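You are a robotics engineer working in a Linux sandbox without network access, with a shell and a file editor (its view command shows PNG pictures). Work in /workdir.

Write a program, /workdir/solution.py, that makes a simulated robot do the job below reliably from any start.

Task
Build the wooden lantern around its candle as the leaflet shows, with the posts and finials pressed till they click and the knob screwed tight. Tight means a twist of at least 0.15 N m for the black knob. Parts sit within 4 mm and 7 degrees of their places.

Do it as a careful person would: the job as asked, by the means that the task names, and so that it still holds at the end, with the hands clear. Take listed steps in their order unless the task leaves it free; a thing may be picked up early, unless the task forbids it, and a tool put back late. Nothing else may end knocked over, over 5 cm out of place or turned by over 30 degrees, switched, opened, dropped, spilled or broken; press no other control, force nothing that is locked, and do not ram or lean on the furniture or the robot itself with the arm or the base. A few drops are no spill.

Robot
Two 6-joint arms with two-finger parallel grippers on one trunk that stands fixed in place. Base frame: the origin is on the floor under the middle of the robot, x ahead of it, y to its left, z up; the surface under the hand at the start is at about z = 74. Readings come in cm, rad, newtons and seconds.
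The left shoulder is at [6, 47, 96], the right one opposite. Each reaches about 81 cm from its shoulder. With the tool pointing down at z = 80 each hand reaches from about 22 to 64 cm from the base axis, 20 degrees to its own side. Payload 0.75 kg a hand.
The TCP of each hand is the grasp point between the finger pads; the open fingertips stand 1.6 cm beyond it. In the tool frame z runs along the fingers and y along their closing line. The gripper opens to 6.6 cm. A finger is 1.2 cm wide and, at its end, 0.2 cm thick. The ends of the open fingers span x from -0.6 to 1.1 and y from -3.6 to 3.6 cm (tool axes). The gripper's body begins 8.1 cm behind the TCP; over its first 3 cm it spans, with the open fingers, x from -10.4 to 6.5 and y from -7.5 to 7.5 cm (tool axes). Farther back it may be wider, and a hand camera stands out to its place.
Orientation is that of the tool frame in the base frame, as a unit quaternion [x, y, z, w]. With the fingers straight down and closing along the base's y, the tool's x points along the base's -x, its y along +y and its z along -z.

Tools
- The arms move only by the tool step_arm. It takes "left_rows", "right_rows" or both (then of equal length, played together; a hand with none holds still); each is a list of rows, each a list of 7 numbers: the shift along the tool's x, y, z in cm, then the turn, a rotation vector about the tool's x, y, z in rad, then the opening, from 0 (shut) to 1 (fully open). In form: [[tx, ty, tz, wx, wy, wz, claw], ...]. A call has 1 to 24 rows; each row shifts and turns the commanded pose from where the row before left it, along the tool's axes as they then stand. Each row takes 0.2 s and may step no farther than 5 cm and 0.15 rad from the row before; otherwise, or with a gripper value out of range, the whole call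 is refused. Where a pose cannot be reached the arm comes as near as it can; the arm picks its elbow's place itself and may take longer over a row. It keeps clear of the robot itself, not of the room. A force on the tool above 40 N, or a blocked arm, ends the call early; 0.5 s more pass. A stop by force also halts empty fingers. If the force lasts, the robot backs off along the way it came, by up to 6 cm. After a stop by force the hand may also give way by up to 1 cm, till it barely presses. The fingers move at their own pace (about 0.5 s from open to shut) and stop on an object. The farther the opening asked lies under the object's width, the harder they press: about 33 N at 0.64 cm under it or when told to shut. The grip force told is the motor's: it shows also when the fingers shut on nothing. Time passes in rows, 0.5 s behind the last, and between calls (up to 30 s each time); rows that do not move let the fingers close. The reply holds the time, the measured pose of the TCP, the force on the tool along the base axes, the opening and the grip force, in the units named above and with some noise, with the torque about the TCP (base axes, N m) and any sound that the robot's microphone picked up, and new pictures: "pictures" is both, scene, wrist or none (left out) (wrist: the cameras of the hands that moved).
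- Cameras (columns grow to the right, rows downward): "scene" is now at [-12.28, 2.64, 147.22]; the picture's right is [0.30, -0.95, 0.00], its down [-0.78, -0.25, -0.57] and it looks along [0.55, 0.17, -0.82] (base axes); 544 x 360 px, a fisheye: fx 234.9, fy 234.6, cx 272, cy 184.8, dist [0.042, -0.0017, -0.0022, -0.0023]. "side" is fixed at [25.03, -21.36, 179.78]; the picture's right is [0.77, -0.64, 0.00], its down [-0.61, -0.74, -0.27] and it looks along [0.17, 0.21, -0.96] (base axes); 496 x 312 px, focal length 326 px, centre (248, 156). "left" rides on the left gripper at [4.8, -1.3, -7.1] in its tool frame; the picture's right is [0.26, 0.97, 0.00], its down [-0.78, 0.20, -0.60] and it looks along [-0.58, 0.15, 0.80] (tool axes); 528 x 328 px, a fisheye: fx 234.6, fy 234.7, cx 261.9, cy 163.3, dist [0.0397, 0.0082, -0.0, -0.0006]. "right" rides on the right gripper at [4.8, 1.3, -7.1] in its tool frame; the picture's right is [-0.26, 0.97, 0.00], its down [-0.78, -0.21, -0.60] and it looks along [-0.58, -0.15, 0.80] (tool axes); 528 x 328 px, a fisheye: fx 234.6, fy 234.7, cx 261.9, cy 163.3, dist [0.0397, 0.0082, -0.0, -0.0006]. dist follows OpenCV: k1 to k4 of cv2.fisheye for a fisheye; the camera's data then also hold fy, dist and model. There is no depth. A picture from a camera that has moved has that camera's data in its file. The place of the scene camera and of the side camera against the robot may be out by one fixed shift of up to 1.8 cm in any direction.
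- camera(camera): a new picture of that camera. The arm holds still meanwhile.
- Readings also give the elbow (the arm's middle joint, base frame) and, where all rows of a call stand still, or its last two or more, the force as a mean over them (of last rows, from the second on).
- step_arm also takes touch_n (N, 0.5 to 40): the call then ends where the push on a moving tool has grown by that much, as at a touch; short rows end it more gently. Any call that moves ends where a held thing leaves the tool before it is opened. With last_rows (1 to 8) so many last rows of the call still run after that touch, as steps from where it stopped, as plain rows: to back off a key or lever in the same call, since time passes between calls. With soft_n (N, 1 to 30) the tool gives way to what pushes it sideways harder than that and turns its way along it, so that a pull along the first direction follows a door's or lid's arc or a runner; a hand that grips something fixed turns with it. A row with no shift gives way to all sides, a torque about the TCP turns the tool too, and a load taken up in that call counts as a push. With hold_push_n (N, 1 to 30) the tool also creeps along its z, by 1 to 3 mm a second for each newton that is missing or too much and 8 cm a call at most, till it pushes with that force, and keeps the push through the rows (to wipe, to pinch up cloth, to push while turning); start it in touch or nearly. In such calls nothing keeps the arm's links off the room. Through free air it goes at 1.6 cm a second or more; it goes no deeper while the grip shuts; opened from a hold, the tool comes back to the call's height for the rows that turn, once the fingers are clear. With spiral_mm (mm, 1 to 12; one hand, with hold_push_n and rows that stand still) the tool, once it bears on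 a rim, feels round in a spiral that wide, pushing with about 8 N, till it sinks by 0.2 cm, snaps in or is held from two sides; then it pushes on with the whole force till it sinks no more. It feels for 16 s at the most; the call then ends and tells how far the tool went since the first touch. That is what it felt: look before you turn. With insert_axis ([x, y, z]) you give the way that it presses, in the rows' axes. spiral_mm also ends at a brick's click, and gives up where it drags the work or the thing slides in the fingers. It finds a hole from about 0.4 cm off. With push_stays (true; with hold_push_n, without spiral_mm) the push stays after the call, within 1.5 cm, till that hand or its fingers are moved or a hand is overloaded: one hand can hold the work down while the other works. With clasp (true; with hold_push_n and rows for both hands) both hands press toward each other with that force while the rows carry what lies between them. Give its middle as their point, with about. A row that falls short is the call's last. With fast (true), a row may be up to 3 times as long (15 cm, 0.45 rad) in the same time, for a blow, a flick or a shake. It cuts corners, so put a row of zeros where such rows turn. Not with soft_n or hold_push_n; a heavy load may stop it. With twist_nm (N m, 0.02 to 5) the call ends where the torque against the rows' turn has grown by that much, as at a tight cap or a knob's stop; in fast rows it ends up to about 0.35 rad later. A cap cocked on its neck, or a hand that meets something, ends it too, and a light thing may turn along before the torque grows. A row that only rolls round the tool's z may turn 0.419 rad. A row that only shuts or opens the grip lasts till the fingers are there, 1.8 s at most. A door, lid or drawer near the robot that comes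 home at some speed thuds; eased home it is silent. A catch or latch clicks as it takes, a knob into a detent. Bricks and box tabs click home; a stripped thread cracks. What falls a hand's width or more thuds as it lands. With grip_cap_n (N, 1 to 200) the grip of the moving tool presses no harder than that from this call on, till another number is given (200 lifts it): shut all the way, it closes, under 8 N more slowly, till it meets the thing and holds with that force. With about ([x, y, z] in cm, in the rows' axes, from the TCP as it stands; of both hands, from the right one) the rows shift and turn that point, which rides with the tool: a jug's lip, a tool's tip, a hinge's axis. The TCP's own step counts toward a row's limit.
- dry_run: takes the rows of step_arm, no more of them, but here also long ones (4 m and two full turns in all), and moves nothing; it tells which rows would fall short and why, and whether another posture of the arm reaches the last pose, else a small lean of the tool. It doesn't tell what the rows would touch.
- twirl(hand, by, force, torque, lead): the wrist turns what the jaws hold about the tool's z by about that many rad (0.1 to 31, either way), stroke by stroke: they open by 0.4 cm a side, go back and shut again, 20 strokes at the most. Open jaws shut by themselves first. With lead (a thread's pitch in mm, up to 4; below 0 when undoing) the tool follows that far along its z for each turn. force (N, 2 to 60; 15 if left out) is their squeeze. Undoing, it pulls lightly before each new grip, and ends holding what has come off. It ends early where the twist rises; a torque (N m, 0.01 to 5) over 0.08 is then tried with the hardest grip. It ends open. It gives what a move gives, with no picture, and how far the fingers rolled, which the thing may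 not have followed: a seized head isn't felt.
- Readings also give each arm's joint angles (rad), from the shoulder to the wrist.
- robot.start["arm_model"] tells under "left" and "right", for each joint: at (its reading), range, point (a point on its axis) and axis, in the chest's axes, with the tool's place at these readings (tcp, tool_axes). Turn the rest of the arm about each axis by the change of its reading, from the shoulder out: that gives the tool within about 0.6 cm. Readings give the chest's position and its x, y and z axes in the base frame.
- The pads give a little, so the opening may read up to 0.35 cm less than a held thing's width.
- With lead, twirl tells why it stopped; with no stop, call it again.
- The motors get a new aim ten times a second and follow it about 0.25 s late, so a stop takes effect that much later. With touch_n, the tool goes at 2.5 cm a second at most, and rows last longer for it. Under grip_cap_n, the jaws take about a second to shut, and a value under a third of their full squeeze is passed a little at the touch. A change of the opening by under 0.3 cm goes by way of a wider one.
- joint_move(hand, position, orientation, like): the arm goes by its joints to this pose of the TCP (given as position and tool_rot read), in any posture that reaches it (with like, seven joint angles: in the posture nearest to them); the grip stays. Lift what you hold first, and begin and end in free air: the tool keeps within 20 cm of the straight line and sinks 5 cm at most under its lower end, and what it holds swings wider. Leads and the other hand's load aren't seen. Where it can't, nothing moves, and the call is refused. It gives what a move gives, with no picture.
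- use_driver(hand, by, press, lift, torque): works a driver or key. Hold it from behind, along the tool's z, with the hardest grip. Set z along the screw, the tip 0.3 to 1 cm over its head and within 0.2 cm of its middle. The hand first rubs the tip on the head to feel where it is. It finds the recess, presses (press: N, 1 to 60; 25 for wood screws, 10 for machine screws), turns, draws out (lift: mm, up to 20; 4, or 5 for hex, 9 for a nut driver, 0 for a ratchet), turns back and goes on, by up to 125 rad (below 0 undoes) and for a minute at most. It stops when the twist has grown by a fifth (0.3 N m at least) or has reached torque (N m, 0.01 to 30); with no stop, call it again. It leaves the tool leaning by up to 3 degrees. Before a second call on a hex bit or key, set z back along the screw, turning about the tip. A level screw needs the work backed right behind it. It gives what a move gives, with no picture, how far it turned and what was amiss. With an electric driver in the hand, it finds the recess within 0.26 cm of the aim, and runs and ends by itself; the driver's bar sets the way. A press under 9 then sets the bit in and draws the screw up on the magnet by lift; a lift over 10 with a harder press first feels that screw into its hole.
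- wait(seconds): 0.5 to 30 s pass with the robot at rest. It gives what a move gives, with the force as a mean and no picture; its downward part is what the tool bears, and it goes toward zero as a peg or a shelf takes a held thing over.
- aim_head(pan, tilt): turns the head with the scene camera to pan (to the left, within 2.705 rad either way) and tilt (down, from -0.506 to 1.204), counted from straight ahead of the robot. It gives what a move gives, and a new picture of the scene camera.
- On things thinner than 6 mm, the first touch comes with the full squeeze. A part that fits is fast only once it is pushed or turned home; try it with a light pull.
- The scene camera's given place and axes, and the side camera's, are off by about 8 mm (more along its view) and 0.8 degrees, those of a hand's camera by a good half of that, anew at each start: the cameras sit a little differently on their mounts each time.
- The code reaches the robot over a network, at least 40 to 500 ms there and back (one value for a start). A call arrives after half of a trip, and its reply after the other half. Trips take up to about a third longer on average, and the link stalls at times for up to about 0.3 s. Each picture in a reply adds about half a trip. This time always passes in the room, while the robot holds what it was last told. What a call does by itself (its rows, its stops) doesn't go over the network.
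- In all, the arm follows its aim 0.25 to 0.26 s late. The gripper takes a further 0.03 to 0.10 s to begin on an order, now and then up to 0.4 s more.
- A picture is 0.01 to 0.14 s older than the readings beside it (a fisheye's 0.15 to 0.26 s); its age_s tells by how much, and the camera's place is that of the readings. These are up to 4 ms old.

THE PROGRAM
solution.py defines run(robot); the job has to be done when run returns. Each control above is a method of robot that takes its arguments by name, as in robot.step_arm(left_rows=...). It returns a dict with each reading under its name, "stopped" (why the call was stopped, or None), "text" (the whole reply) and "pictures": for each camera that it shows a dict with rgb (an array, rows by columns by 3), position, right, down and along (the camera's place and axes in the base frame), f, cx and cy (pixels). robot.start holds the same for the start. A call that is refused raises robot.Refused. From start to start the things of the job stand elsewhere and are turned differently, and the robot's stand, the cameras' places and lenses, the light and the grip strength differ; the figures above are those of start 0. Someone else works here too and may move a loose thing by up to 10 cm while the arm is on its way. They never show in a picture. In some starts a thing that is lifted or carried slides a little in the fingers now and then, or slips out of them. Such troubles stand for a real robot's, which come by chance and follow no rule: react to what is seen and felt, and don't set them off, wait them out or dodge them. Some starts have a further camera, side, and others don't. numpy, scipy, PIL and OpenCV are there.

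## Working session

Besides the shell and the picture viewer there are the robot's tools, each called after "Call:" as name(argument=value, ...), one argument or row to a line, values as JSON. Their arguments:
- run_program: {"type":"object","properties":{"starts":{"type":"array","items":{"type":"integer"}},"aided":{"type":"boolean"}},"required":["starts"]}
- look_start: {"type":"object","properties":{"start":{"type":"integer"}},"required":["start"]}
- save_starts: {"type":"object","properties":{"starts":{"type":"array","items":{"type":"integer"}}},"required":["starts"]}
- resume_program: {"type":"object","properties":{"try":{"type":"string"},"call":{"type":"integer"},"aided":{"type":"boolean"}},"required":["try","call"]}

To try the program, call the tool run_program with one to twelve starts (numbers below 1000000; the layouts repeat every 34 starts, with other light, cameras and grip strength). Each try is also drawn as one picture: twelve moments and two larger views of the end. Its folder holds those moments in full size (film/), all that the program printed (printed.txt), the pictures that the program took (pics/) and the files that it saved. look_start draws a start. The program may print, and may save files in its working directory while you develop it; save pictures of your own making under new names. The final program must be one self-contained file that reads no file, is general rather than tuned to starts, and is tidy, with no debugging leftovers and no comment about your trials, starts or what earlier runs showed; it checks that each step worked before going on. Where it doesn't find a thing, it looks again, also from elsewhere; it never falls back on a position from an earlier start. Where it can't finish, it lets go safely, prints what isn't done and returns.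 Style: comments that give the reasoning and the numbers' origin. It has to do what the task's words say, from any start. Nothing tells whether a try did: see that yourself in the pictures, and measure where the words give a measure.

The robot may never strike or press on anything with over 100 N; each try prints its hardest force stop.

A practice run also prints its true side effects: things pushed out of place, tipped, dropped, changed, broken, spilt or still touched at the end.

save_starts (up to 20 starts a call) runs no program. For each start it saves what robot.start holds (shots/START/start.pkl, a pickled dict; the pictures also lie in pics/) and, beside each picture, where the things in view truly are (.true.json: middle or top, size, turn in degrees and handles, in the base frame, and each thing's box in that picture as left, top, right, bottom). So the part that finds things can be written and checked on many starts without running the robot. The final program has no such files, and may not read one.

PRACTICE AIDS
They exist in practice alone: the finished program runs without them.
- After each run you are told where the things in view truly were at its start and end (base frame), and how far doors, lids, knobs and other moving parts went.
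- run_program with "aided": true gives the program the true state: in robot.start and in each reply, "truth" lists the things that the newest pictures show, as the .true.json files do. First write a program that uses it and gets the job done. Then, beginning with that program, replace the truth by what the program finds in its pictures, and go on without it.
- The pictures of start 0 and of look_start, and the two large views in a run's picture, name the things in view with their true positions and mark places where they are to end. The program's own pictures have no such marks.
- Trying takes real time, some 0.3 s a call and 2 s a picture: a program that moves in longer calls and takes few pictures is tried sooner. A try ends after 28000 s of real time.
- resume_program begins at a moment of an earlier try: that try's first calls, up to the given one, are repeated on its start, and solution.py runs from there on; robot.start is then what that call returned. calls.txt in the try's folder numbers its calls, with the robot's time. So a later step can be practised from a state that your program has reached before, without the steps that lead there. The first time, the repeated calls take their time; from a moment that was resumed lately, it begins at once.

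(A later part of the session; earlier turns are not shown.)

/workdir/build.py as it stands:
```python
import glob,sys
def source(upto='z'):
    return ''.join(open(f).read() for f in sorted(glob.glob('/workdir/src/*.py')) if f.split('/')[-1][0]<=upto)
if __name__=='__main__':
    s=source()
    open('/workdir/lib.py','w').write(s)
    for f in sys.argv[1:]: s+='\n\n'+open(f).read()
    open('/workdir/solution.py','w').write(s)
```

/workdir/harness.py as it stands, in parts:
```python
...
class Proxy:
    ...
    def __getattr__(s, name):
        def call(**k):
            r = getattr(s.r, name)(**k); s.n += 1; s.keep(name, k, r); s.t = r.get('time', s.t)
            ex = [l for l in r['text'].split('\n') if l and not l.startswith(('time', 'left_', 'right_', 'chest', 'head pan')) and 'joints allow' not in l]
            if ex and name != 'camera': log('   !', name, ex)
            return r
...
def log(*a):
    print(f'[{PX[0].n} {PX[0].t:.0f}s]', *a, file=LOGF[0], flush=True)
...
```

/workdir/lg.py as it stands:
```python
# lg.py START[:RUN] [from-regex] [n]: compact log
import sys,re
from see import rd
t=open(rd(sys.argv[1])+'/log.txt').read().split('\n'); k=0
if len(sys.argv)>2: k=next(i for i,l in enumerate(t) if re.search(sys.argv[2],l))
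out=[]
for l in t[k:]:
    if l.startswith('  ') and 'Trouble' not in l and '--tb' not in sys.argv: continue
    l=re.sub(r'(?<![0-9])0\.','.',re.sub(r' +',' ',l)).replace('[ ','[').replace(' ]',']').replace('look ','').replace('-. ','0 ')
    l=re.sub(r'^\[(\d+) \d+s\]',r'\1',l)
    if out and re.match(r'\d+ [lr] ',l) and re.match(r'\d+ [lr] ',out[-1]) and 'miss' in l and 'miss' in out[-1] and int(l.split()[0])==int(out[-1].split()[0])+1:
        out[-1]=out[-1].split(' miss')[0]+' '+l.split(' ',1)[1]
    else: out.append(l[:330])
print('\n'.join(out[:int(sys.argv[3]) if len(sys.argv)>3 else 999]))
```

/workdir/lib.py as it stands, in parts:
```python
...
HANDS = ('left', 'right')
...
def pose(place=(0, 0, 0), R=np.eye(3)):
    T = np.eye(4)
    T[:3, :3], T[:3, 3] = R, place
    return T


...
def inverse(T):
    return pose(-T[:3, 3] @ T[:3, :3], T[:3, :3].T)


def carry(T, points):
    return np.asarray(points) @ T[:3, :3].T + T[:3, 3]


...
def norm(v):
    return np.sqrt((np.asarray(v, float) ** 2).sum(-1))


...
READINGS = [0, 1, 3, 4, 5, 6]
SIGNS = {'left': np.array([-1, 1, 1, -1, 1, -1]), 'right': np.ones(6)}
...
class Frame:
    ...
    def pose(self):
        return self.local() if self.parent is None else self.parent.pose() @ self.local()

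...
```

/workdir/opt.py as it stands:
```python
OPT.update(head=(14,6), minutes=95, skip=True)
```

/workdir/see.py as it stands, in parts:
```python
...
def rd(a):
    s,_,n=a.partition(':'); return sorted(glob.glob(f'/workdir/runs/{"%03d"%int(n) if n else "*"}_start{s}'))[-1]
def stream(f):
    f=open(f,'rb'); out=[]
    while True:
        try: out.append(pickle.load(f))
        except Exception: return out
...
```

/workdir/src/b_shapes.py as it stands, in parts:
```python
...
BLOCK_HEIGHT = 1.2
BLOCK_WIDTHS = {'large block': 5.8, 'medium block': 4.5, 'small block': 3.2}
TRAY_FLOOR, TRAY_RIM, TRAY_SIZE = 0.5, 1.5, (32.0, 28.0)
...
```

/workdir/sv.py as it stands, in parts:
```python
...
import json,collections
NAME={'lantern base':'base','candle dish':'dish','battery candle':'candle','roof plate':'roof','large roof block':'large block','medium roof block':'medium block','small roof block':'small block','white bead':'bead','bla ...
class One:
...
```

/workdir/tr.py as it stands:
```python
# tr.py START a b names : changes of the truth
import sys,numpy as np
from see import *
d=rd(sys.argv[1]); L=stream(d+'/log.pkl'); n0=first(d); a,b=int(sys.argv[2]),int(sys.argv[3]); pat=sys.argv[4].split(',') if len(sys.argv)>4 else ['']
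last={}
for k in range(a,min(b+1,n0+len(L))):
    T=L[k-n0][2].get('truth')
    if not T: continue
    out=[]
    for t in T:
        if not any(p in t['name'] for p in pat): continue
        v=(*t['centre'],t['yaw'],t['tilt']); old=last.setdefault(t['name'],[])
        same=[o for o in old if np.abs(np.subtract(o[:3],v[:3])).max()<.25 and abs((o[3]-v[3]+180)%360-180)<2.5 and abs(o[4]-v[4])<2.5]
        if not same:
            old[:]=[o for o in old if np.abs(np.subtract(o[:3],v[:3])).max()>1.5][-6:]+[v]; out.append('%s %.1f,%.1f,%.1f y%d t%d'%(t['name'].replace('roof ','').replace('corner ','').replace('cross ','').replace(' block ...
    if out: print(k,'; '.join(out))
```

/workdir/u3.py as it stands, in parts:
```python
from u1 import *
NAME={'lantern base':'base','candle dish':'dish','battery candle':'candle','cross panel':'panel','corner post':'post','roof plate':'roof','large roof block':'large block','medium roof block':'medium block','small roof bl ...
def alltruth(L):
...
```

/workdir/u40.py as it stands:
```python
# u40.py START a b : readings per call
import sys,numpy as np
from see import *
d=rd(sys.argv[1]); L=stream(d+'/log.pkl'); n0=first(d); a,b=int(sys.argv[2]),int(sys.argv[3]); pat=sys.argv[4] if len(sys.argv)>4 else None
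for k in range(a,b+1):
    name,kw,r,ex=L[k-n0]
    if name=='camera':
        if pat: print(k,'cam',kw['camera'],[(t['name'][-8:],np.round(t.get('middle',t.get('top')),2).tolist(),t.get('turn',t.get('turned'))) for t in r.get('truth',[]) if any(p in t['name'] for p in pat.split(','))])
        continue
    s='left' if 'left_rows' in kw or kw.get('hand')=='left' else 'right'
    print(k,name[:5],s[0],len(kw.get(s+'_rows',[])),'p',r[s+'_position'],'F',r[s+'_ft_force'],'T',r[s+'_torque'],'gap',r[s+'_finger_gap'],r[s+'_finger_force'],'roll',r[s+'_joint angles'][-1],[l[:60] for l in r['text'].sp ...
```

```bash
cd /workdir; python lg.py 69 "^\[42 " 200 | awk '$1>=42 && $1<=116' | grep -v "^[0-9]* [lr] .*off\|sink\|shut" | cut -c1-200; python u40.py 69 103 109 | cut -c1-150; cat src/e_room.py
```

```text
42 r .67 
42 found 12 of 12 [('roo', 65.0, -13.1), ('can', 72.3, -31.1), ('lar', 44.8, 12.6), ('med', 51.8, -8.7), ('dis', 46.0, -19.3), ('fin', 35.0, 14.0), ('fin', 49.2, 2.2), ('fin', 51.9, -36.0), ('sma', 59
42 ===== base cpu 22 min 3
42 plan finial left cost 5.1 tilt .1 open 3.1 lean .00 [34.97 13.98 74.] -> [35.5 23.26 74.] q [.68 1.62 -.06 .91 2.59] [.54 1.91 -.07 .76 2.52]
53 l 1.00 fini 1.00/15 in -2,-2,2
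55 l 1.00 fini 1.00/15 miss 4,-10,147/-6,-11,0 in -1,-4,11
62 left finial miss -14,0,0/0,0,0
62 plan finial left cost 6.2 tilt .4 open 3.1 lean .00 [49.24 2.18 74.] -> [35.5 29.35 74.] q [.97 1.08 .03 .68 -.07] [.56 1.94 -.37 .92 2.49]
73 l .85 fini .90/18 in -3,-5,4
76 l .74 fini .88/16 miss 34,7,123/4,-17,0 in 0,-6,16
83 left finial miss 11,0,0/0,0,0
83 plan large block left cost 8.3 tilt -.1 open 6.6 lean .00 [44.79 12.57 74.] -> [38.5 57.75 74.] q [.93 1.1 .01 1.19 -.03] [.47 2.05 .06 .7 .22]
93 l .82 larg .76/91 in -1,-6,0
96 l .73 larg .72/91 miss -9,0,114/3,-3,-3 in -2,-7,1
102 left large block miss 13,11,0/-1,1,0
102 plan base left cost 1.7 tilt -.6 open 2.1 lean .00 [62.43 11.14 73.98] -> [40. 9. 74.] q [1.04 .95 -.46 .66 -2.34] [.7 1.65 -.86 .72 -1.35]
108 trace base .99 34,37,2,-3,0,-1
103 step_ l 24 p [54.34, 40.07, 101.43] F [-7.8, 0.2, -2.2] T [0.04, -0.18, 0.0] gap 6.62 0.1 roll 1.145 
104 step_ l 24 p [58.49, 16.3, 86.48] F [0.8, 0.3, 7.6] T [1.0, 0.61, -0.06] gap 6.62 0.0 roll 2.248 
106 step_ l 2 p [58.48, 16.3, 86.47] F [-3.3, 1.4, 6.1] T [0.75, 0.28, 0.11] gap 2.03 0.0 roll 2.251 
107 step_ l 9 p [60.11, 9.59, 80.25] F [1.0, -3.7, 3.7] T [0.25, 0.12, 0.28] gap 2.03 0.0 roll 2.339 
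109 step_ l 8 p [62.03, 11.74, 77.5] F [-11.2, 5.3, 7.7] T [0.01, 0.02, -0.04] gap 2.04 0.5 roll 2.335 


# ---------------------------------------------------------------- keeping clear

def skin(shape, spacing):
    """Points all over a shape's surface."""
    found = []
    for (middle, half), rounded in zip(shape.blocks, shape.rounding):
        grid = np.stack(np.meshgrid(*(np.linspace(-1, 1, int(2 * h / spacing) + 2) for h in half)), -1).reshape(-1, 3)
        grid = grid[abs(grid).max(1) > 0.999]
        if rounded:
            grid[:, :2] *= (abs(grid[:, :2]).max(1) / (norm(grid[:, :2]) + 1e-9))[:, None]
        found.append(middle + grid * half)
    return np.vstack(found)


def bulk(gap, load=None):
    """The hand, with its load as a shape and a pose in the tool frame, as balls: rows of x, y, z and radius."""
    points = []
    for z in (1.6, 1.1, 0.5, -0.3, -1.2, -2.3, -3.4, -4.7, -5.9, -7.0):
        back, front, thick = finger_section(z)
        points += [(x, side * (gap / 2 + y), z, 0) for side in (-1, 1)
                   for x in (back, (back + front) / 2, front) for y in (0, thick / 2, thick)]
    balls = [points, np.pad(GRIPPER_SKIN, ((0, 0), (0, 1)), constant_values=0.6)]
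    if load is not None:
        shape, T = load
        balls.append(np.pad(carry(T, skin(shape, np.clip(shape.radius / 4, 0.6, 1.6))), ((0, 0), (0, 1))))
    return np.vstack(balls)


GRIPPER_SKIN = skin(SHAPES['gripper'], 2.4)


class Room:
    """The table and what stands on it, as boxes with rounded upright edges."""
    FAR = 5.0   # gaps wider than this are not told apart

    def __init__(self, placed):
        blocks = [(T[:3, :3], carry(T, middle), half, rounded) for shape, T in placed
                  for (middle, half), rounded in zip(shape.blocks, shape.rounding)]
        self.axes, self.middles, halves, self.rounding = map(np.array, zip(*blocks))
        self.cores = halves - np.outer(self.rounding, [1, 1, 0])
        self.extents = (abs(self.axes) @ halves[..., None])[..., 0] + self.FAR

    def gap(self, T, balls, upward=1.0):
        """The least gap round the balls at pose T. Gaps above a thing count upward times their size."""
        points, radii = carry(T, balls[:, :3]), balls[:, 3]
        near = ((self.middles + self.extents > points.min(0)) & (self.middles - self.extents < points.max(0))).all(1)
        out = abs((points - self.middles[near, None]) @ self.axes[near]) - self.cores[near, None]
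        x, y = out[..., 0], out[..., 1]
        side = np.hypot(np.maximum(x, 0), np.maximum(y, 0)) + np.minimum(np.maximum(x, y), 0) - self.rounding[near, None]
        gaps = np.maximum(side - radii, (out[..., 2] - radii) * upward)
        return min(gaps.min(initial=self.FAR), (points[:, 2] - radii - TABLE).min() * upward)


def apart(T0, T1):
    """How far the hand's outermost parts, some 25 cm round the TCP, move between two poses."""
    step = step_to(T1, T0)
    return np.hypot(norm(step[:3]), 25 * norm(step[3:]))


class Router:
    """Finds a way through the room for one hand, as straight runs of its joints."""

    def __init__(self, hand, room, balls):
        self.hand, self.room, self.balls = hand, room, balls

    def gap(self, q):
        T, points, _ = linkage(self.hand.side, q)
        forearm = np.c_[np.linspace(points[2], points[3], 8), np.full(8, 4.0)]
        return min(self.room.gap(self.hand.pose(q), self.balls), self.room.gap(pose(), forearm))

    def length(self, q0, q1):
        poses = [linkage(self.hand.side, q)[0] for q in np.linspace(q0, q1, 4)]
        return sum(apart(a, b) for a, b in zip(poses, poses[1:])) + 1e-3

    def run(self, q0, q1, least):
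        """Rows from q0 to q1, slow at both ends and near things, and their cost; None if the gap is too small."""
        length, done, cost, rows, gap = self.length(q0, q1), 0.0, 0.0, [], self.gap(q0)
        while done < length:
            step = min(np.clip(0.9 * gap, 0.7, 3.2), 0.6 + 0.7 * done, 0.25 + 0.5 * (length - done))
            done = min(done + step, length)
            rows.append(q0 + (q1 - q0) * done / length)
            gap = self.gap(rows[-1])
            if gap < least:
                return None, np.inf
            cost += step * (1 + 3 * max(3.0 - gap, 0) ** 2)   # soft joints sway by a centimetre or two
        return rows, cost

    def lifted(self, q, height):
        """The posture raised by this height, and drawn in where the arm is too short for that."""
        T = shifted(linkage(self.hand.side, q)[0], height * UP)
        wrist = T[:3, 3] - T[:3, 2] * HAND_LENGTH - SHOULDER[self.hand.side]
        too_far = norm(wrist[:2]) - np.sqrt(max(57.5 ** 2 - wrist[2] ** 2, 0))
        return joints_for(self.hand.side, shifted(T, -max(too_far, 0) * unit(wrist * [1, 1, 0])))

    def way(self, q0, q1):
        least = min(0.8, self.gap(q0) - 0.25, self.gap(q1) - 0.25)
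        stops = [q0, q1] + [self.lifted(q, height) for q in (q0, q1) for height in (3, 7, 12, 18, 25)]
        stops.append(self.lifted((q0 + q1) / 2, 20))
        chance, runs = np.random.default_rng(0), {}
        for _ in range(6):
            stops = stops[:2] + [q for q in stops[2:] if np.isfinite(strain(q)) and self.gap(q) > least]
            poses = [linkage(self.hand.side, q)[0] for q in stops]
            costs = np.array([[runs[a.tobytes(), b.tobytes()][1] if (a.tobytes(), b.tobytes()) in runs
                               else max(apart(Ta, Tb), 25 * abs(a - b)[5]) for b, Tb in zip(stops, poses)]
                              for a, Ta in zip(stops, poses)])
            while True:   # only the runs of the cheapest way are tried out, till one holds no surprise
                total, before = dijkstra(costs + 8, indices=0, return_predecessors=True)
                if not np.isfinite(total[1]):
                    break
                legs = [(before[1], 1)]
                while legs[0][0]:
                    legs.insert(0, (before[legs[0][0]], legs[0][0]))
                keys = [(stops[i].tobytes(), stops[j].tobytes()) for i, j in legs]
                if all(key in runs for key in keys):
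                    return [q for key in keys for q in runs[key][0]]
                for (i, j), key in zip(legs, keys):
                    if key not in runs:
                        runs[key] = self.run(stops[i], stops[j], least)
                        costs[i, j] = runs[key][1]
            stops += [self.lifted(q + chance.normal(0, [0.15, 0.15, 0.2, 0.2, 0.3, 0.6]), chance.uniform(0, 15))
                      for q in (q0, q1) for _ in range(10)]
        raise Trouble(f'the {self.hand.side} hand has no clear way')
```

```bash
cd /workdir; python lg.py 69 "^\[102 " 12 | cut -c1-260; python see.py 69 105 108 --sc=1.3; python - <<'E'
from see import *
L=stream('runs/022_start69/log.pkl')
for k in (104,105,106,107): print(k,L[k][0],[ (t['name'][-6:],t['centre'],t['tilt']) for t in L[k][2].get('truth',[]) if 'post' in t['name']][:2], L[k][2].get('left_joint angles'), L[k][2].get('left_tool_rot'))
E
```

```text
102 l .91 larg 1.00/84 off [-.12 -.11 -3.29]
102 left large block miss 13,11,0/-1,1,0
102 plan base left cost 1.7 tilt -.6 open 2.1 lean .00 [62.43 11.14 73.98] -> [40. 9. 74.] q [1.04 .95 -.46 .66 -2.34] [.7 1.65 -.86 .72 -1.35]
105 l .90 base .99/112 off [-.03 -.01 -11.03]
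108 trace base .99 34,37,2,-3,0,-1
108 l .89 base .99/77 off [2.3 3.01 -1.96]
110 l .94 base 1.00/61 off [-.36 -.65 -.31]
112 l .95 base .98/64 off [-.19 -.63 -.19]
114 l .92 base 1.00/64 off [-.19 -.63 -.17]
115 shut .75 200
118 sink .37 up .09 miss -3,10,0/7,5,2
122 l 1.00 base 1.00/92 off [-.47 -.37 -3.43]
104 step_arm [('r post', [51.7, 30.7, 82.0], 0), ('r post', [56.9, 31.1, 82.0], 0)] [0.431, 0.686, 0.0, 1.312, 0.494, 0.677, 2.248] [0.836, -0.462, 0.261, 0.136]
105 camera [('r post', [51.7, 30.7, 82.0], 0), ('r post', [56.9, 31.1, 82.0], 0)] None None
106 step_arm [('r post', [51.7, 30.7, 82.0], 0), ('r post', [56.9, 31.1, 82.0], 0)] [0.431, 0.686, 0.0, 1.312, 0.494, 0.677, 2.251] [0.837, -0.461, 0.261, 0.137]
107 step_arm [('r post', [52.2, 30.7, 79.5], 62), ('r post', [56.0, 35.3, 82.0], 10)] [0.522, 0.949, 0.0, 1.038, 0.471, 0.644, 2.339] [0.832, -0.463, 0.268, 0.147]
```

View /workdir/v/a.png

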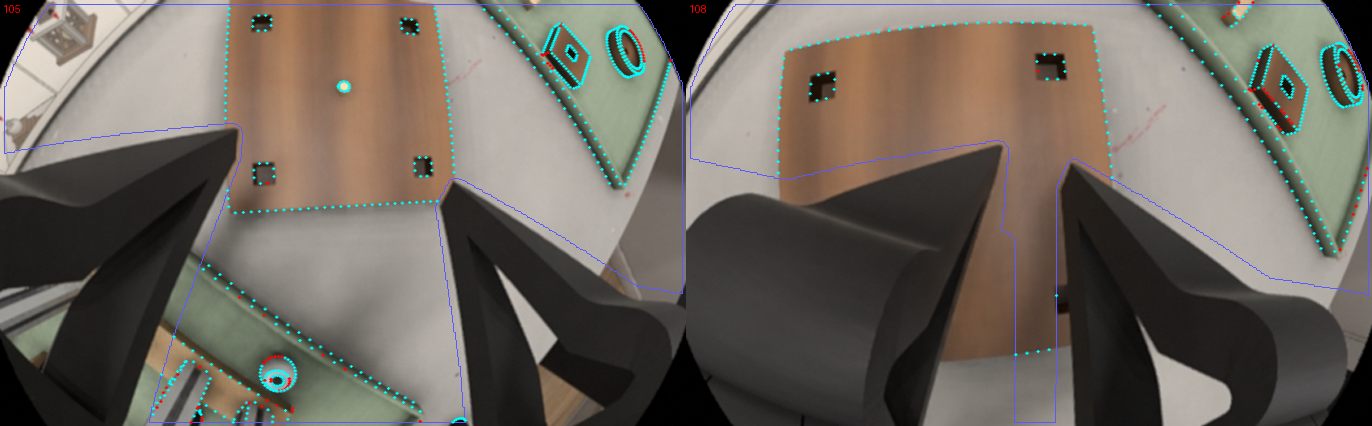

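```bash
cd /workdir; export OMP_NUM_THREADS=1; cat rp.py | head -60; cat > u41.py <<'E'
import sys; from see import *; import lib; from lib import *
np.set_printoptions(precision=1,suppress=True,linewidth=200)
d=rd(sys.argv[1]); L=stream(d+'/log.pkl'); side=sys.argv[2]; ref=int(sys.argv[3])
tr=[t for t in L[ref][2]['truth'] if any(p in t['name'] for p in sys.argv[4].split(','))]
for k in map(int,sys.argv[5:]):
    r=L[k][2]; T=pose(r[side+'_position'],Rotation.from_quat(r[side+'_tool_rot']).as_matrix())
    print(k,T[:3,3],'z',T[:3,2],'x',T[:3,0],[carry(inverse(T),np.array([*t['centre'][:2],t['foot_top_z'][1]])) for t in tr])
E
python u41.py 69 left 104 post 103 104 107; python u40.py 69 101 104 | cut -c1-160; python - <<'E'
from see import *; from lib import *
np.set_printoptions(precision=2,suppress=True,linewidth=200)
L=stream('runs/022_start69/log.pkl')
for k in (103,104,106,107,109):
    r=L[k][2]; q=np.array(r['left_joint angles'])[READINGS]*SIGNS['left']; print(k,(L[k][3]['left'][0]-q)*1000)
E
```

```text
# replay of a recorded run through the present code: replay('42', from_cp, to_call) -> builder, {call: picture}
import build,sys,time,pickle,os,glob,traceback,types
from see import rd,pics
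from PIL import Image
src=build.source()+'\n'+open('/workdir/harness.py').read().replace("exec(open('/workdir/opt.py').read())","")
exec(compile(src,'/workdir/lib_rp','exec')); open('/workdir/lib_rp','w').write(src)
class Done(BaseException): pass
class Replay:
    class Refused(Exception): pass
    def __init__(s,d,n,to):
        s.L,s.n0,s.P=pics(d); s.n=n; s.to=to; s.start=s.get(n)
    def get(s,n):
        r=dict(s.L[n-s.n0][2]); r['pictures']={c:{**p,'rgb':np.array(Image.open(s.P[n][c]).convert('RGB'))} for c,p in r['pictures'].items()}; return r
    def __getattr__(s,name):
        def call(**k):
            s.n+=1
            if s.n>s.to or s.n-s.n0>=len(s.L): raise Done('end')
            if s.L[s.n-s.n0][0]!=name: raise Done(f'diverged at {s.n}: {name} / {s.L[s.n-s.n0][0]}')
            return s.get(s.n)
        return call
def load(a,n,to=10**9):
    global DOTS
    d=rd(a); os.makedirs('/tmp/rp',exist_ok=True); os.chdir('/tmp/rp'); LOGF[:]=[open('log.txt','w')]; DOTS=open('dots.pkl','wb'); B[:]=[]
    PX[:]=[Proxy(Replay(d,n,to),n)]; B.append(Un(open(f'{d}/cp{n}.pkl','rb')).load()); return B[0]
SEEN={}
def keep(p,bench,hand,*a,**k): p.poses={t:t.pose() for t in bench.world.things}; p.hand=hand.pose(); p.rgb=PX[0].r.get(PX[0].n)['pictures'][hand.side]['rgb']; SEEN[PX[0].n]=p
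hook(Bench,'look',None,keep)
def replay(a,n,to=10**9):
    b=load(a,n,to); SEEN.clear()
    try: b.build()
    except (Done,Trouble) as e: print('stopped',PX[0].n,repr(e))
    os.chdir('/workdir'); return b,dict(SEEN)
103 [ 54.3  40.1 101.4] z [ 0.2 -0.2 -1. ] x [-0.5 -0.9  0. ] [array([ 8.9,  1. , 12.5]), array([ 6.1, -3.3, 13.5]), array([ 3.2, -7.6, 14.4]), array([  0.5, -11.8,  15.3])]
104 [58.5 16.3 86.5] z [ 0.3 -0.5 -0.8] x [ 0.4 -0.7  0.6] [array([-11.4,  -2. , -11.4]), array([-9.4, -6.6, -9.9]), array([ -7.5, -11.3,  -8.5]), array([ -5.5, -15.8,  -7.2])]
107 [60.1  9.6 80.2] z [ 0.3 -0.5 -0.8] x [ 0.4 -0.7  0.6] [array([-12.8,  -4. , -20.5]), array([-10.9,  -8.7, -19.1]), array([ -9. , -13.3, -17.8]), array([ -7.1, -17.9, -16.4])]
101 step_ l 6 p [39.84, 57.04, 79.03] F [0.7, -0.6, -5.1] T [0.1, -0.15, 0.0] gap 6.62 0.1 roll -0.223 
103 step_ l 24 p [54.34, 40.07, 101.43] F [-7.8, 0.2, -2.2] T [0.04, -0.18, 0.0] gap 6.62 0.1 roll 1.145 
104 step_ l 24 p [58.49, 16.3, 86.48] F [0.8, 0.3, 7.6] T [1.0, 0.61, -0.06] gap 6.62 0.0 roll 2.248 
103 [ -350.09   375.22   -20.8   -347.15  -626.63 -1114.3 ]
104 [ -3.09  -3.78  -0.8   -1.15  -4.63 -11.3 ]
106 [-3.09 -3.78 -0.8  -1.15 -4.63 -8.3 ]
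107 [37.71  0.8  -2.85  6.14  7.58 15.04]
109 [ 10.63   4.26 -15.87   9.38  -0.03 -10.82]
```

View /workdir/runs/022_start69/film.png

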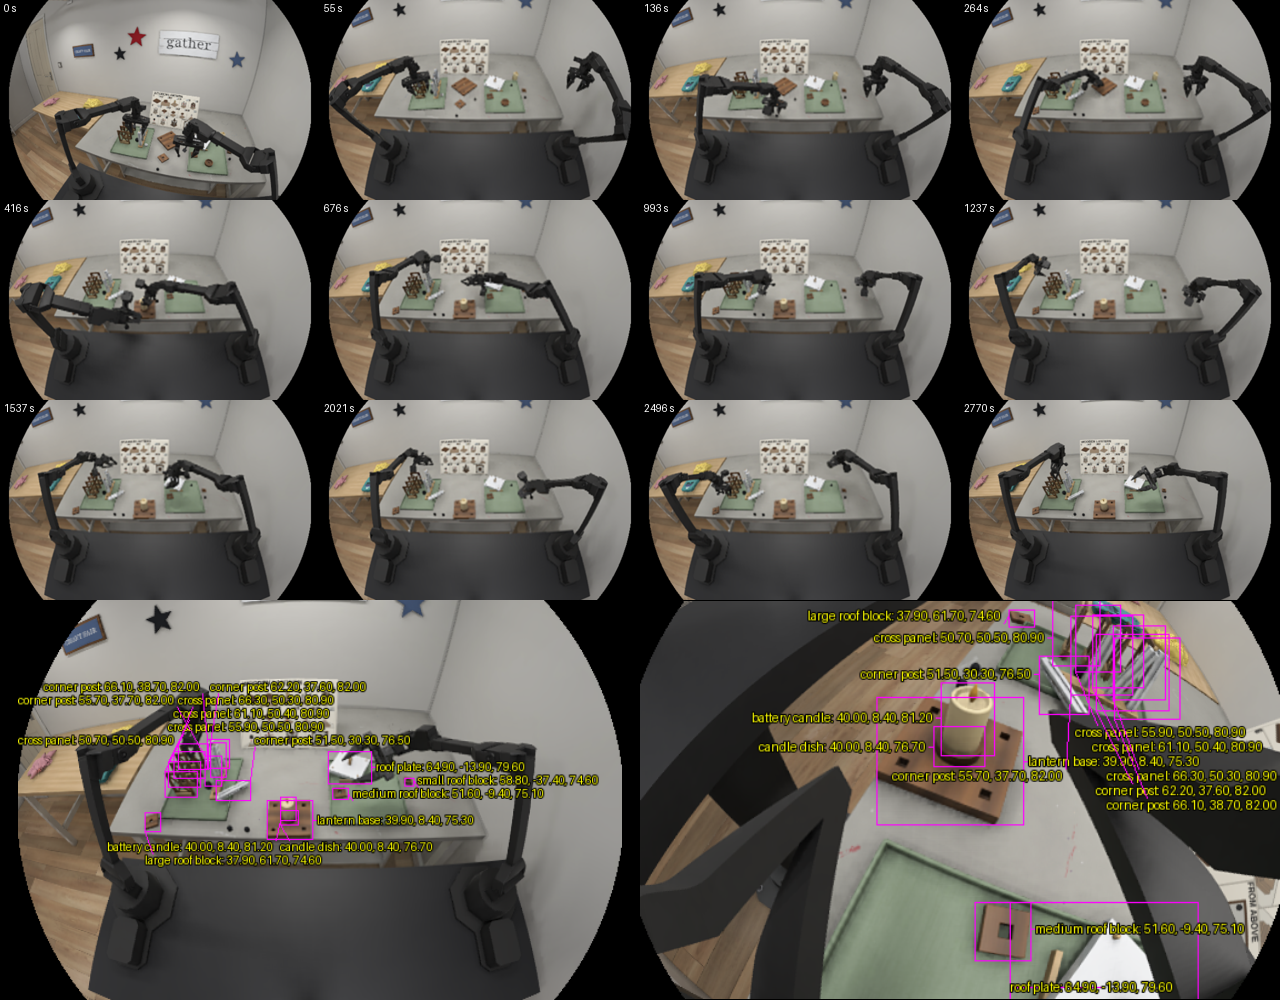

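```bash
cd /workdir; python lg.py 75 "^\[197 " 400 | awk '$1>=197 && $1<=296' | cut -c1-170 | awk 'NR<34 || NR>58'; python tr.py 75 197 330 post,base | cut -c1-200
```

```text
197 l .85 cand 1.00/41 
197 left candle miss 2,1,-4/0,-5,0
197 ===== post cpu 71 min 16
197 plan post left cost 2.2 tilt .5 open 3.4 lean .00 [46.27 15.37 74.55] -> [39.13 -7.72 74.88] q [.55 1.67 .68 .64 -1.19] [.98 .83 -.33 .99 .96]
201 l .81 post .96/89 off [.03 -.09 -10.84]
204 l .84 post .91/92 off [0 -.05 -7.93]
206 l .91 post .95/42 off [.1 -.03 .1]
207 shut 1.95 200
209 l .82 post .61/23 in 11,-6,8
212 l .80 post .87/23 r .80 post .70/52 miss 0,2,255/-27,7,13 in 1,-17,-22
214 hover 0 miss 39,-43,251/-22,-13,8 aim 0,0
215 hover 1 miss 12,-56,237/-20,-10,-3 aim 0,0
216 hover 2 miss 0,-67,227/-20,-10,-3 aim 0,0
217 trace post .82 140,0,-88,-3,219,3
217 l .81 post .95/20 r .80 post .70/40 miss 23,69,237/160,-47,-14 in 122,-93,162
219 hover 3 miss 4,-44,209/-14,-6,-5 aim 0,0
220 hover 4 miss -3,-50,200/-16,-2,-2 aim 0,0
221 hover 5 miss -10,-48,194/-10,-4,-1 aim 0,0
222 trace post .89 97,0,-93,0,171,1
222 l .78 post 1.00/19 r .80 post .70/42 miss 11,75,210/155,-26,-1 in 211,-189,331
224 hover 6 miss -1,-33,184/-13,1,-3 aim 0,0
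225 hover 7 miss -8,-19,182/-8,0,-4 aim 0,0
226 hover 8 miss -6,-22,179/-5,-3,0 aim 0,0
227 trace post .90 58,0,-76,0,125,0
227 l .72 post .90/20 r .80 post .70/43 miss 5,76,204/134,-18,4 in 261,-281,471
229 hover 9 miss -9,-29,176/-11,0,-5 aim 0,0
230 hover 10 miss -8,-19,176/-9,4,-1 aim 0,0
231 hover 11 miss -11,-23,173/-9,-4,-7 aim 0,0
232 trace post .87 3,0,-116,0,140,1
232 trace base .73 0,1,1,-1,2,-1
232 l .70 post .78/23 r .80 post .70/63 miss 2,78,224/149,-27,-6 in 276,-400,630
234 hover 12 miss -12,-37,187/-18,2,-7 aim 1,0
235 hover 13 miss -13,-31,182/-11,3,-1 aim 1,0
260 ! step_arm ['stops so far: 1, the hardest at 40 N']
260 hover 2 aim 707,2302
261 trace post .33 6,0,87,1,-157,-1
261 l .67 post .22/23 in 309,-506,789
262 r .83 post .00/0 in 309,-506,788
263 ! step_arm ['stops so far: 1, the hardest at 40 N']
263 hover 3 aim 709,2301
264 ! step_arm ['stops so far: 1, the hardest at 40 N']
264 hover 4 aim 709,2301
265 ! step_arm ['stops so far: 1, the hardest at 40 N']
265 hover 5 aim 709,2301
266 trace post .31 13,0,-110,0,42,-1
266 l .61 post .26/23 in 309,-506,788
267 r .82 post .00/4 in 309,-506,788
268 ! step_arm ['stops so far: 1, the hardest at 40 N']
268 hover 6 aim 709,2301
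269 ! step_arm ['stops so far: 1, the hardest at 40 N']
269 hover 7 aim 709,2301
270 trace post .36 -24,0,82,1,-106,-1
270 l .63 post .30/23 in 302,-478,759
271 r .82 post .14/6 in 302,-478,759
272 ! step_arm ['stops so far: 1, the hardest at 40 N']
272 sink .54 up -.25 
273 ! step_arm ['stops so far: 1, the hardest at 40 N']
273 sink .70 up -.24 
274 ! step_arm ['stops so far: 1, the hardest at 40 N']
274 sink .24 up -.09 
275 trace post .34 -72,0,94,1,-134,-1
275 l .70 post .26/23 in 302,-478,759
276 r .83 post .00/0 in 302,-478,759
277 ! step_arm ['stops so far: 1, the hardest at 40 N']
278 ! step_arm ['stops so far: 1, the hardest at 40 N']
279 ! step_arm ['stops so far: 1, the hardest at 40 N']
280 l .64 post .24/49 off [7.34 .1 -5.12]
281 r .79 post .40/44 
282 l .65 post .33/48 off [7.39 .33 -5.1]
283 r .80 post .47/44 
283 left post 
284 ! joint_move ['stops so far: 1, the hardest at 40 N']
284 ===== post cpu 121 min 23
284 plan post left cost 2.3 tilt .5 open 3.4 lean .00 [46.23 15.1 74.39] -> [39.12 -7.64 74.86] q [.54 1.69 .62 .58 -1.05] [.98 .84 -.34 .99 .96]
285 ! step_arm ['stops so far: 1, the hardest at 40 N']
286 l .70 post .42/84 off [.72 .23 -10.77]
287 ! step_arm ['stops so far: 1, the hardest at 40 N']
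288 ! step_arm ['stops so far: 1, the hardest at 40 N']
289 l .67 post .37/64 off [.26 .1 -8.11]
289 X new Missing('the post is not where it was') < step add transfer begin take approach
290 ! step_arm ['stops so far: 1, the hardest at 40 N']
291 ! step_arm ['stops so far: 1, the hardest at 40 N']
292 ! joint_move ['stops so far: 1, the hardest at 40 N']
292 ===== post cpu 125 min 23
293 ! step_arm ['stops so far: 1, the hardest at 40 N']
294 l .73 LOW post .21/23
294 found 0 of 1 []
295 ! step_arm ['stops so far: 1, the hardest at 40 N']
296 ! step_arm ['stops so far: 1, the hardest at 40 N']
197 base 35.1,-2.3,75.3 y83 t0; post 46.6,15.2,82.0 y-91 t0; post 51.8,15.0,82.0 y-91 t0; post 57.0,14.9,82.0 y-91 t0; post 62.2,14.8,82.0 y-91 t0
208 post 46.4,15.1,82.9 y-89 t2
210 post 39.3,-6.5,86.2 y177 t2
211 post 39.5,-7.6,83.4 y174 t3
214 post 39.8,-8.0,83.5 y174 t2
215 post 39.6,-8.0,83.5 y174 t7
239 post 40.1,-7.7,84.0 y174 t4
246 post 39.8,-7.9,84.1 y173 t3
249 post 40.1,-7.9,84.2 y173 t4
250 post 39.4,-7.5,84.2 y171 t2
253 post 38.3,-3.0,95.3 y-178 t33
254 post 46.3,17.9,89.2 y-93 t27; post 51.8,15.0,82.0 y-91 t0; post 57.0,14.9,82.0 y-91 t0; post 62.2,14.8,82.0 y-91 t0
255 post 46.8,15.5,83.0 y-97 t14
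258 post 47.3,15.6,82.7 y-96 t22
259 post 45.6,15.0,81.2 y-94 t30
260 post 45.7,15.1,81.5 y-94 t30
263 post 46.1,15.2,82.0 y-94 t29
264 post 46.4,15.3,82.3 y-93 t29
265 post 46.5,15.1,82.7 y-93 t28
271 post 46.7,15.2,83.0 y-93 t28
272 post 46.7,15.2,82.4 y-93 t28
273 post 46.8,15.2,81.7 y-93 t28
277 post 47.9,15.0,81.2 y-92 t39; post 53.1,15.0,82.0 y-91 t11
```

```bash
cd /workdir; sed -i "s/and 'joints allow' not in l\]/and 'joints allow' not in l and 'stops so far' not in l]/" harness.py; sed -i "s/    if l.startswith('  ') and/    if 'stops so far' in l and 'stopped' not in l: continue\n    if l.startswith('  ') and/" lg.py; python lg.py 73 "^\[182 " 400 | awk '$1>=182 && $1<=235' | cut -c1-150; python tr.py 73 182 420 post,base | cut -c1-120 | head -30
```

```text
182 r .85 post .80/69 
182 left post miss 0,-1,-7/0,-1,0
182 ===== post cpu 53 min 13
182 plan post left cost .0 tilt .0 open 3.4 lean .00 [43.77 23.92 74.53] -> [38.34 8.47 74.89] q [.5 1.67 -.01 .99 -.4] [.67 1.34 -.02 1.14 1.03]
185 l .89 post .88/42 off [-.17 0 -11.24]
188 l .92 post .87/52 off [-.02 -.05 -8.]
190 l .91 post .97/36 off [.01 .17 .16]
192 l .92 post .97/36 off [-.03 . -.03]
193 shut 1.93 200
195 l .90 post .91/22 in 1,1,-3
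198 l .88 post .87/22 r .90 post .86/35 miss -9,-2,235/5,-1,-3 in 3,-4,-3
200 hover 0 miss 16,-30,212/-14,-9,0 aim 0,0
201 hover 1 miss 8,-31,212/-9,-6,-2 aim 0,0
202 hover 2 miss 8,-41,208/-11,-10,-2 aim 0,0
203 trace post .54 14,-2,70,0,18,0
203 l .84 post .53/22 r .90 post .79/34 miss 1,-44,208/-12,-6,-3 in 3,-5,-5
205 ! step_arm ['heard: snap']
205 hover 3 miss -5,19,89/10,1,0 aim 0,0
206 hover 4 miss -14,49,88/16,7,2 aim 0,0
207 hover 5 miss -6,38,88/14,4,-2 aim 0,0
208 l .92 post .87/22 r .85 post .82/34 miss 0,19,92/13,-1,-3 in 4,-3,-3
210 hover 6 miss -3,27,92/8,3,-1 aim 0,0
211 hover 7 miss -9,17,93/4,7,0 aim 0,0
212 hover 8 miss -9,33,89/9,5,-1 aim 0,0
213 l .90 post .87/22 r .82 post .76/34 miss -3,17,94/10,1,-2 in 5,-4,-2
215 hover 9 miss -5,16,95/4,7,-7 aim 0,0
216 hover 10 miss -3,19,95/6,4,-4 aim 0,0
217 hover 11 miss -6,21,98/4,3,-1 aim 0,0
218 l .71 post .87/22 r .87 post .85/34 miss -5,12,92/5,2,0 in 6,-3,-1
220 sink .49 up .13 miss -2,16,88/4,2,0
221 l .93 post .96/23 r .89 post .82/34 miss 2,24,83/23,-2,-6 in 21,3,18
223 sink .70 up .83 miss 23,16,83/16,-7,-4
224 l .91 post .96/23 r .88 post .83/35 miss 4,22,75/22,7,-8 in 24,6,20
226 hover 0 miss 19,23,84/-1,-1,5 aim 0,0
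227 ! step_arm ['heard: pop']
227 hover 1 miss -20,-5,96/0,0,-2 aim 0,0
228 hover 2 miss -17,-12,93/3,1,-2 aim 0,0
229 l .88 post .65/30 r .86 post .77/35 miss -11,-7,100/3,-4,-6 in 25,3,23
231 hover 3 miss -13,-9,94/0,0,0 aim 0,0
232 hover 4 miss -17,-2,96/1,1,-2 aim 0,0
233 hover 5 miss -16,-4,95/2,1,-3 aim 0,0
234 l .90 post .73/23 r .92 post .88/34 miss -9,-7,99/1,-2,-3 in 25,1,23
182 base 31.6,4.8,75.3 y-15 t0; post 35.2,-1.3,82.3 y-105 t0; post 43.0,23.6,82.0 y-93 t0; post 48.2,23.3,82.0 y-93 t0; 
194 post 42.9,23.6,83.5 y-93 t1
196 post 37.9,8.6,86.9 y168 t0
197 post 37.7,8.2,83.7 y165 t0
202 post 37.7,7.9,83.5 y165 t2
205 post 37.7,8.4,82.3 y165 t0
210 base 31.6,5.1,75.3 y-15 t0
212 post 35.1,-1.0,82.3 y-105 t0
226 base 32.0,5.1,75.4 y-14 t0; post 35.6,-1.0,82.4 y-104 t0; post 38.0,8.7,82.4 y166 t0
227 base 31.6,5.0,75.3 y-14 t0; post 35.2,-1.1,82.3 y-104 t0; post 37.6,8.4,82.5 y166 t2
239 base 31.9,5.0,75.3 y-15 t0; post 38.0,8.5,82.3 y166 t0
245 post 35.5,-1.2,82.3 y-105 t0
248 post 38.3,8.3,82.4 y165 t0
254 post 35.4,-1.5,82.4 y-107 t0
257 base 31.9,4.8,75.3 y-19 t0; post 35.0,-1.5,82.3 y-108 t0; post 38.2,8.0,82.3 y163 t0
258 post 38.1,7.7,82.7 y163 t2
261 post 38.2,7.7,82.3 y163 t1
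264 base 31.6,4.8,75.3 y-21 t0; post 34.5,-1.7,82.3 y-111 t0; post 38.1,7.6,82.3 y160 t0
270 base 31.5,4.9,75.4 y-24 t0; post 34.0,-1.7,82.3 y-114 t0; post 38.1,7.4,82.3 y157 t0
276 base 31.2,5.1,75.3 y-28 t0; post 33.3,-1.7,82.3 y-118 t0; post 38.0,7.2,82.3 y154 t0
282 base 31.1,5.5,75.4 y-32 t0; post 32.7,-1.4,82.3 y-122 t0; post 38.0,7.1,82.3 y150 t0
285 base 30.8,5.8,75.4 y-36 t0; post 31.9,-1.2,82.3 y-126 t0; post 37.8,6.9,82.3 y146 t0
288 base 30.7,6.0,75.4 y-40 t0; post 31.3,-1.0,82.3 y-130 t0; post 37.7,6.7,82.3 y142 t0
291 base 30.6,6.4,75.4 y-45 t0; post 30.6,-0.7,82.3 y-135 t0; post 37.6,6.4,82.3 y137 t0
295 base 30.1,6.9,75.3 y-49 t0; post 29.6,-0.1,82.3 y-139 t0; post 37.1,6.4,82.3 y133 t0
298 base 29.9,7.1,75.3 y-53 t0; post 28.9,0.1,82.3 y-143 t0; post 36.8,6.2,82.3 y128 t1
303 base 29.8,7.1,75.4 y-56 t0; post 28.5,0.2,82.3 y-146 t0; post 36.8,5.8,82.3 y125 t0
308 post 27.9,0.4,82.3 y-148 t0; post 36.3,5.7,82.3 y121 t1
309 base 29.5,7.3,75.3 y-58 t0
313 base 29.7,7.3,76.2 y-58 t3; post 27.9,0.6,83.2 y-147 t3; post 36.3,6.0,83.5 y121 t3
```

```bash
cd /workdir; export OMP_NUM_THREADS=1; cat > u42.py <<'E'
# slides in the fingers: jumps of the true part against the tool
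import sys,glob; from see import *; from lib import *
np.set_printoptions(precision=1,suppress=True,linewidth=200)
NM={'base':'lantern base','dish':'candle dish','candle':'battery candle','post':'corner post','panel':'cross panel','roof':'roof plate','large block':'large roof block','medium block':'medium roof block','small block':'small roof block','bead':'white bead','knob':'black knob','finial':'finial'}
for d in sorted(glob.glob('runs/%s_*'%sys.argv[1])):
    L=stream(d+'/log.pkl'); out=[]; last={}; n=0
    for k,(name,kw,r,ex) in enumerate(L):
        if name=='camera' or not ex or not r.get('truth'): continue
        for s in HANDS:
            kind=ex[s][3]
            if not kind: last.pop(s,None); continue
            T=pose(r[s+'_position'],Rotation.from_quat(r[s+'_tool_rot']).as_matrix())
            c=[t for t in r['truth'] if NM[kind] in t['name']]
            if not c: continue
            t=min(c,key=lambda t:norm(np.array(t['centre'])-T[:3,3])); p=carry(inverse(T),np.array(t['centre']))
            if s not in last:
                if norm(p)>9: continue
                n+=1; last[s]=[p,k,0,T[:3,3]]; continue
            p0,k0,cnt,at=last[s]; rows=len(kw.get(s+'_rows',[]))
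            if norm(p-p0)>0.45 and cnt<6 and norm(p-p0)<80: out.append('%d:%s#%d(+%d) %s t%d%s'%(k,kind[:4],n,cnt,T[:3,:3]@(p-p0),t['tilt'],' LEFT' if 'left the tool' in r['text'] else ''))
            last[s]=[p,k,cnt+1,T[:3,3]]
    print(d[-2:],n,' | '.join(out).replace('  ',' ').replace('[ ','['))
E
python u42.py 022
```

```text
68 17 76:bead#1(+0) [1. -0. -0.5] t6 | 77:bead#1(+1) [0.3 0.4 -0.2] t2 | 173:post#5(+0) [0.5 -1.8 0.3] t1 | 287:post#6(+0) [0.2 -0.6 0.2] t1 | 312:post#7(+0) [-0.2 -0.8 0.3] t1 | 346:post#8(+0) [-0. -0.9 0.2] t1 | 392:pane#9(+0) [0.8 -1.8 -0.8] t50 | 393:pane#9(+1) [0.6 -1.6 0.6] t1 | 433:pane#10(+0) [0.6 -1.3 0.5] t5 | 434:pane#10(+1) [0.3 -0.8 0.4] t1 | 487:pane#11(+0) [-1.1 -1.3 0.3] t0 | 561:pane#12(+0) [-0.5 -0.8 0.4] t1 | 798:bead#17(+0) [-0.6 -1.1 0.7] t1
69 5 189:cand#5(+0) [-0.4 0.  0.4] t1
70 16 168:post#4(+0) [0.3 0.1 -0.7] t0 | 464:pane#9(+0) [0.  0.5 -0.3] t20 | 465:pane#9(+1) [0.1 0.5 -0.6] t1 | 516:pane#10(+1) [0.4 0.5 -0.3] t1 | 561:pane#11(+0) [0.7 0. 0.3] t1 | 806:bead#16(+1) [0.2 -0.2 0.7] t6 | 807:bead#16(+2) [0.3 0.1 -0.5] t0
71 13 67:knob#1(+0) [0.1 -0.4 0.1] t12 | 72:knob#1(+4) [-0.1 -0.2 0.5] t7 | 128:dish#3(+0) [0.3 -0.5 -0.2] t1 | 129:dish#3(+1) [-0. -0.5 -0.2] t1 | 162:cand#4(+0) [0.4 -0.6 -0.1] t1 | 195:post#5(+0) [-0.7 0.5 0.5] t0 | 235:post#6(+0) [-0.6 0.6 0.1] t1 | 275:post#7(+0) [-0.5 0.7 0.2] t4 | 305:post#8(+0) [-0.8 0.3 0.4] t1 | 341:pane#9(+0) [-0.3 -0.4 -0.3] t3 | 471:pane#10(+0) [-0.6 0.7 -0.1] t1 | 762:pane#11(+0) [-0.4 0.7 0. ] t0 | 817:pane#12(+0) [-0.8 0.5 -0.6] t0 | 882:roof#13(+0) [-0.2 -0.6 -0.3] t16 | 883:roof#13(+1) [-0.1 -0.9 -0.5] t1
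72 18 54:larg#1(+0) [0.6 -0.2 -0. ] t0 | 156:dish#5(+0) [0.1 -0.5 0. ] t3 | 188:cand#6(+0) [0.2 -0.6 -0.2] t0 | 222:post#7(+0) [-0.  0.3 0.7] t2 | 308:post#9(+0) [0.4 0.5 0.1] t56 | 309:post#9(+1) [0.5 0.6 -0.3] t8 | 461:post#10(+0) [0.4 0.5 -0. ] t60 | 462:post#10(+1) [0.2 0.6 -0.4] t7 | 505:pane#11(+0) [0.1 0.4 -0.6] t2 | 542:pane#12(+0) [0.1 1.2 0.2] t56 | 543:pane#12(+1) [0.6 0.1 0.6] t2 | 590:pane#13(+0) [0.4 0.9 0.2] t1 | 647:pane#14(+0) [0.7 0.5 -0.1] t1 | 721:roof#15(+0) [0.3 -0.4 -0.3] t0 | 750:larg#16(+0) [0.3 -0.4 -0.9] t2 | 796:medi#17(+0) [0.2 -0.8 -0.4] t1
73 12 46:larg#1(+0) [-0.3 -0.5 -0.5] t3 | 196:post#7(+0) [0.2 -0.4 0.2] t0 | 464:post#8(+5) [0. -0.1 1.1] t0 | 773:pane#9(+0) [0.1 -0.5 0.1] t1 | 827:pane#10(+0) [-0.2 -0.5 0.2] t0 | 917:pane#12(+0) [0.2 -0.4 0.2] t0
74 15 117:dish#2(+0) [-0.1 0.4 -0.2] t1 | 144:cand#3(+1) [-0.1 0.7 -0.1] t0 | 183:post#4(+0) [-1.2 -1.1 -0.6] t54 | 184:post#4(+1) [-0.9 -1.2 0.2] t1 | 218:post#5(+0) [0.6 -1. -0.2] t3 | 248:post#6(+0) [0.4 -0.9 -0.2] t1 | 339:pane#8(+0) [0.9 -1.3 0.2] t51 | 340:pane#8(+1) [-1. -0.7 -0.2] t0 | 394:pane#9(+0) [-0. -0.9 0.4] t0 | 487:pane#10(+0) [-0.2 -0.9 0.2] t1 | 537:pane#11(+0) [0.2 -1.2 0.4] t17 | 538:pane#11(+1) [-0.6 -0.4 -0. ] t0 | 600:roof#12(+0) [0.4 0.4 -0.3] t2 | 627:larg#13(+0) [-0.1 0.5 0.1] t1 | 800:smal#14(+0) [-0.  1. -0.4] t57 | 801:smal#14(+1) [-0.6 0.5 -0.1] t0 | 895:bead#15(+0) [0.3 -0.4 0.2] t16 | 896:bead#15(+1) [0.4 -0.8 0.2] t1
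75 12 93:larg#2(+1) [0.2 0.2 -0.6] t0 | 148:dish#4(+0) [-0.4 0.2 0.3] t1 | 179:cand#5(+0) [-0.2 0.2 0.4] t9 | 210:post#6(+0) [-0.8 0.3 0.9] t2 | 219:post#6(+5) [0.4 0.1 0.6] t8 | 349:post#7(+0) [-0.6 0.5 0.9] t1 | 392:post#8(+0) [-0.8 0.3 0.8] t3 | 716:pane#9(+0) [-0.5 -0.2 -0.3] t1 | 752:pane#10(+0) [-0.7 0.4 -0.1] t1 | 799:pane#11(+0) [-0.4 0.4 -0.1] t1 | 846:pane#12(+0) [-0.7 0.2 -0.9] t2
76 17 47:knob#1(+0) [0.1 0.1 -0.5] t0 | 125:dish#3(+0) [-0.3 -0.2 0.4] t6 | 171:cand#4(+0) [-0.2 -0.2 0.5] t1 | 201:post#5(+0) [-0.3 -0.2 0.4] t2 | 295:post#8(+1) [-0.4 -0.  0.2] t0 | 376:pane#10(+0) [-0.4 0.3 0.4] t0 | 423:pane#11(+1) [-0.5 -0.3 0.3] t0 | 479:pane#12(+1) [-0.5 -0.2 0.2] t0 | 597:medi#15(+0) [-0.2 -0.4 0.1] t1
77 18 129:dish#4(+0) [0.3 -0.3 -0.6] t2 | 155:cand#5(+0) [0.2 -0.1 -0.6] t1 | 705:smal#17(+0) [0.7 -0.2 -0.2] t1
78 17 132:dish#3(+1) [0.1 -0.2 -0.4] t1 | 169:cand#4(+0) [0. -0.6 -0.4] t10 | 237:post#6(+0) [-0.4 0.2 0.2] t0 | 273:post#7(+0) [-0.4 0.2 0.2] t2 | 304:post#8(+0) [-0.5 0.1 0.3] t2 | 346:pane#9(+0) [-0.5 0.4 -0. ] t1 | 389:pane#10(+0) [-0.8 0.1 -0.6] t15 | 390:pane#10(+1) [0.1 0.5 -0.1] t0 | 455:pane#11(+0) [-0.6 0.4 -0.1] t1 | 564:roof#13(+0) [0.2 -0.3 -1. ] t1 | 597:larg#14(+0) [-0.1 -0.7 -0.5] t21 | 598:larg#14(+1) [-0.3 -0.2 -0.5] t1 | 660:medi#15(+0) [0.3 0.2 -0.3] t13 | 704:smal#16(+0) [0.1 -0.2 -0.5] t15 | 705:smal#16(+1) [-0. -0. -1.] t4
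79 16 144:dish#2(+0) [0.3 -0.4 -0.1] t2 | 217:post#4(+0) [-0.3 -0.6 0.4] t1 | 261:post#5(+0) [-0.6 -0.5 0.1] t1 | 262:post#5(+1) [-0.2 -0.6 0.1] t0 | 289:post#6(+0) [-0.4 -0.5 -0. ] t0 | 290:post#6(+1) [-0.1 -0.5 0.1] t1 | 318:post#7(+0) [-0.5 -0.4 0.4] t1 | 351:pane#8(+0) [-1.5 -0.6 -0.5] t13 | 352:pane#8(+1) [-0.2 0.5 -0.1] t1 | 406:pane#9(+0) [-0.9 0.1 0.3] t0 | 453:pane#10(+0) [-1.  0.2 0.2] t0 | 515:pane#11(+0) [-0.2 -0.6 0.3] t0 | 634:medi#14(+0) [0.3 -0.5 -0. ] t42 | 635:medi#14(+1) [0.3 -0.5 -0.2] t2 | 734:bead#16(+0) [-0.8 -0.3 0.3] t1
```

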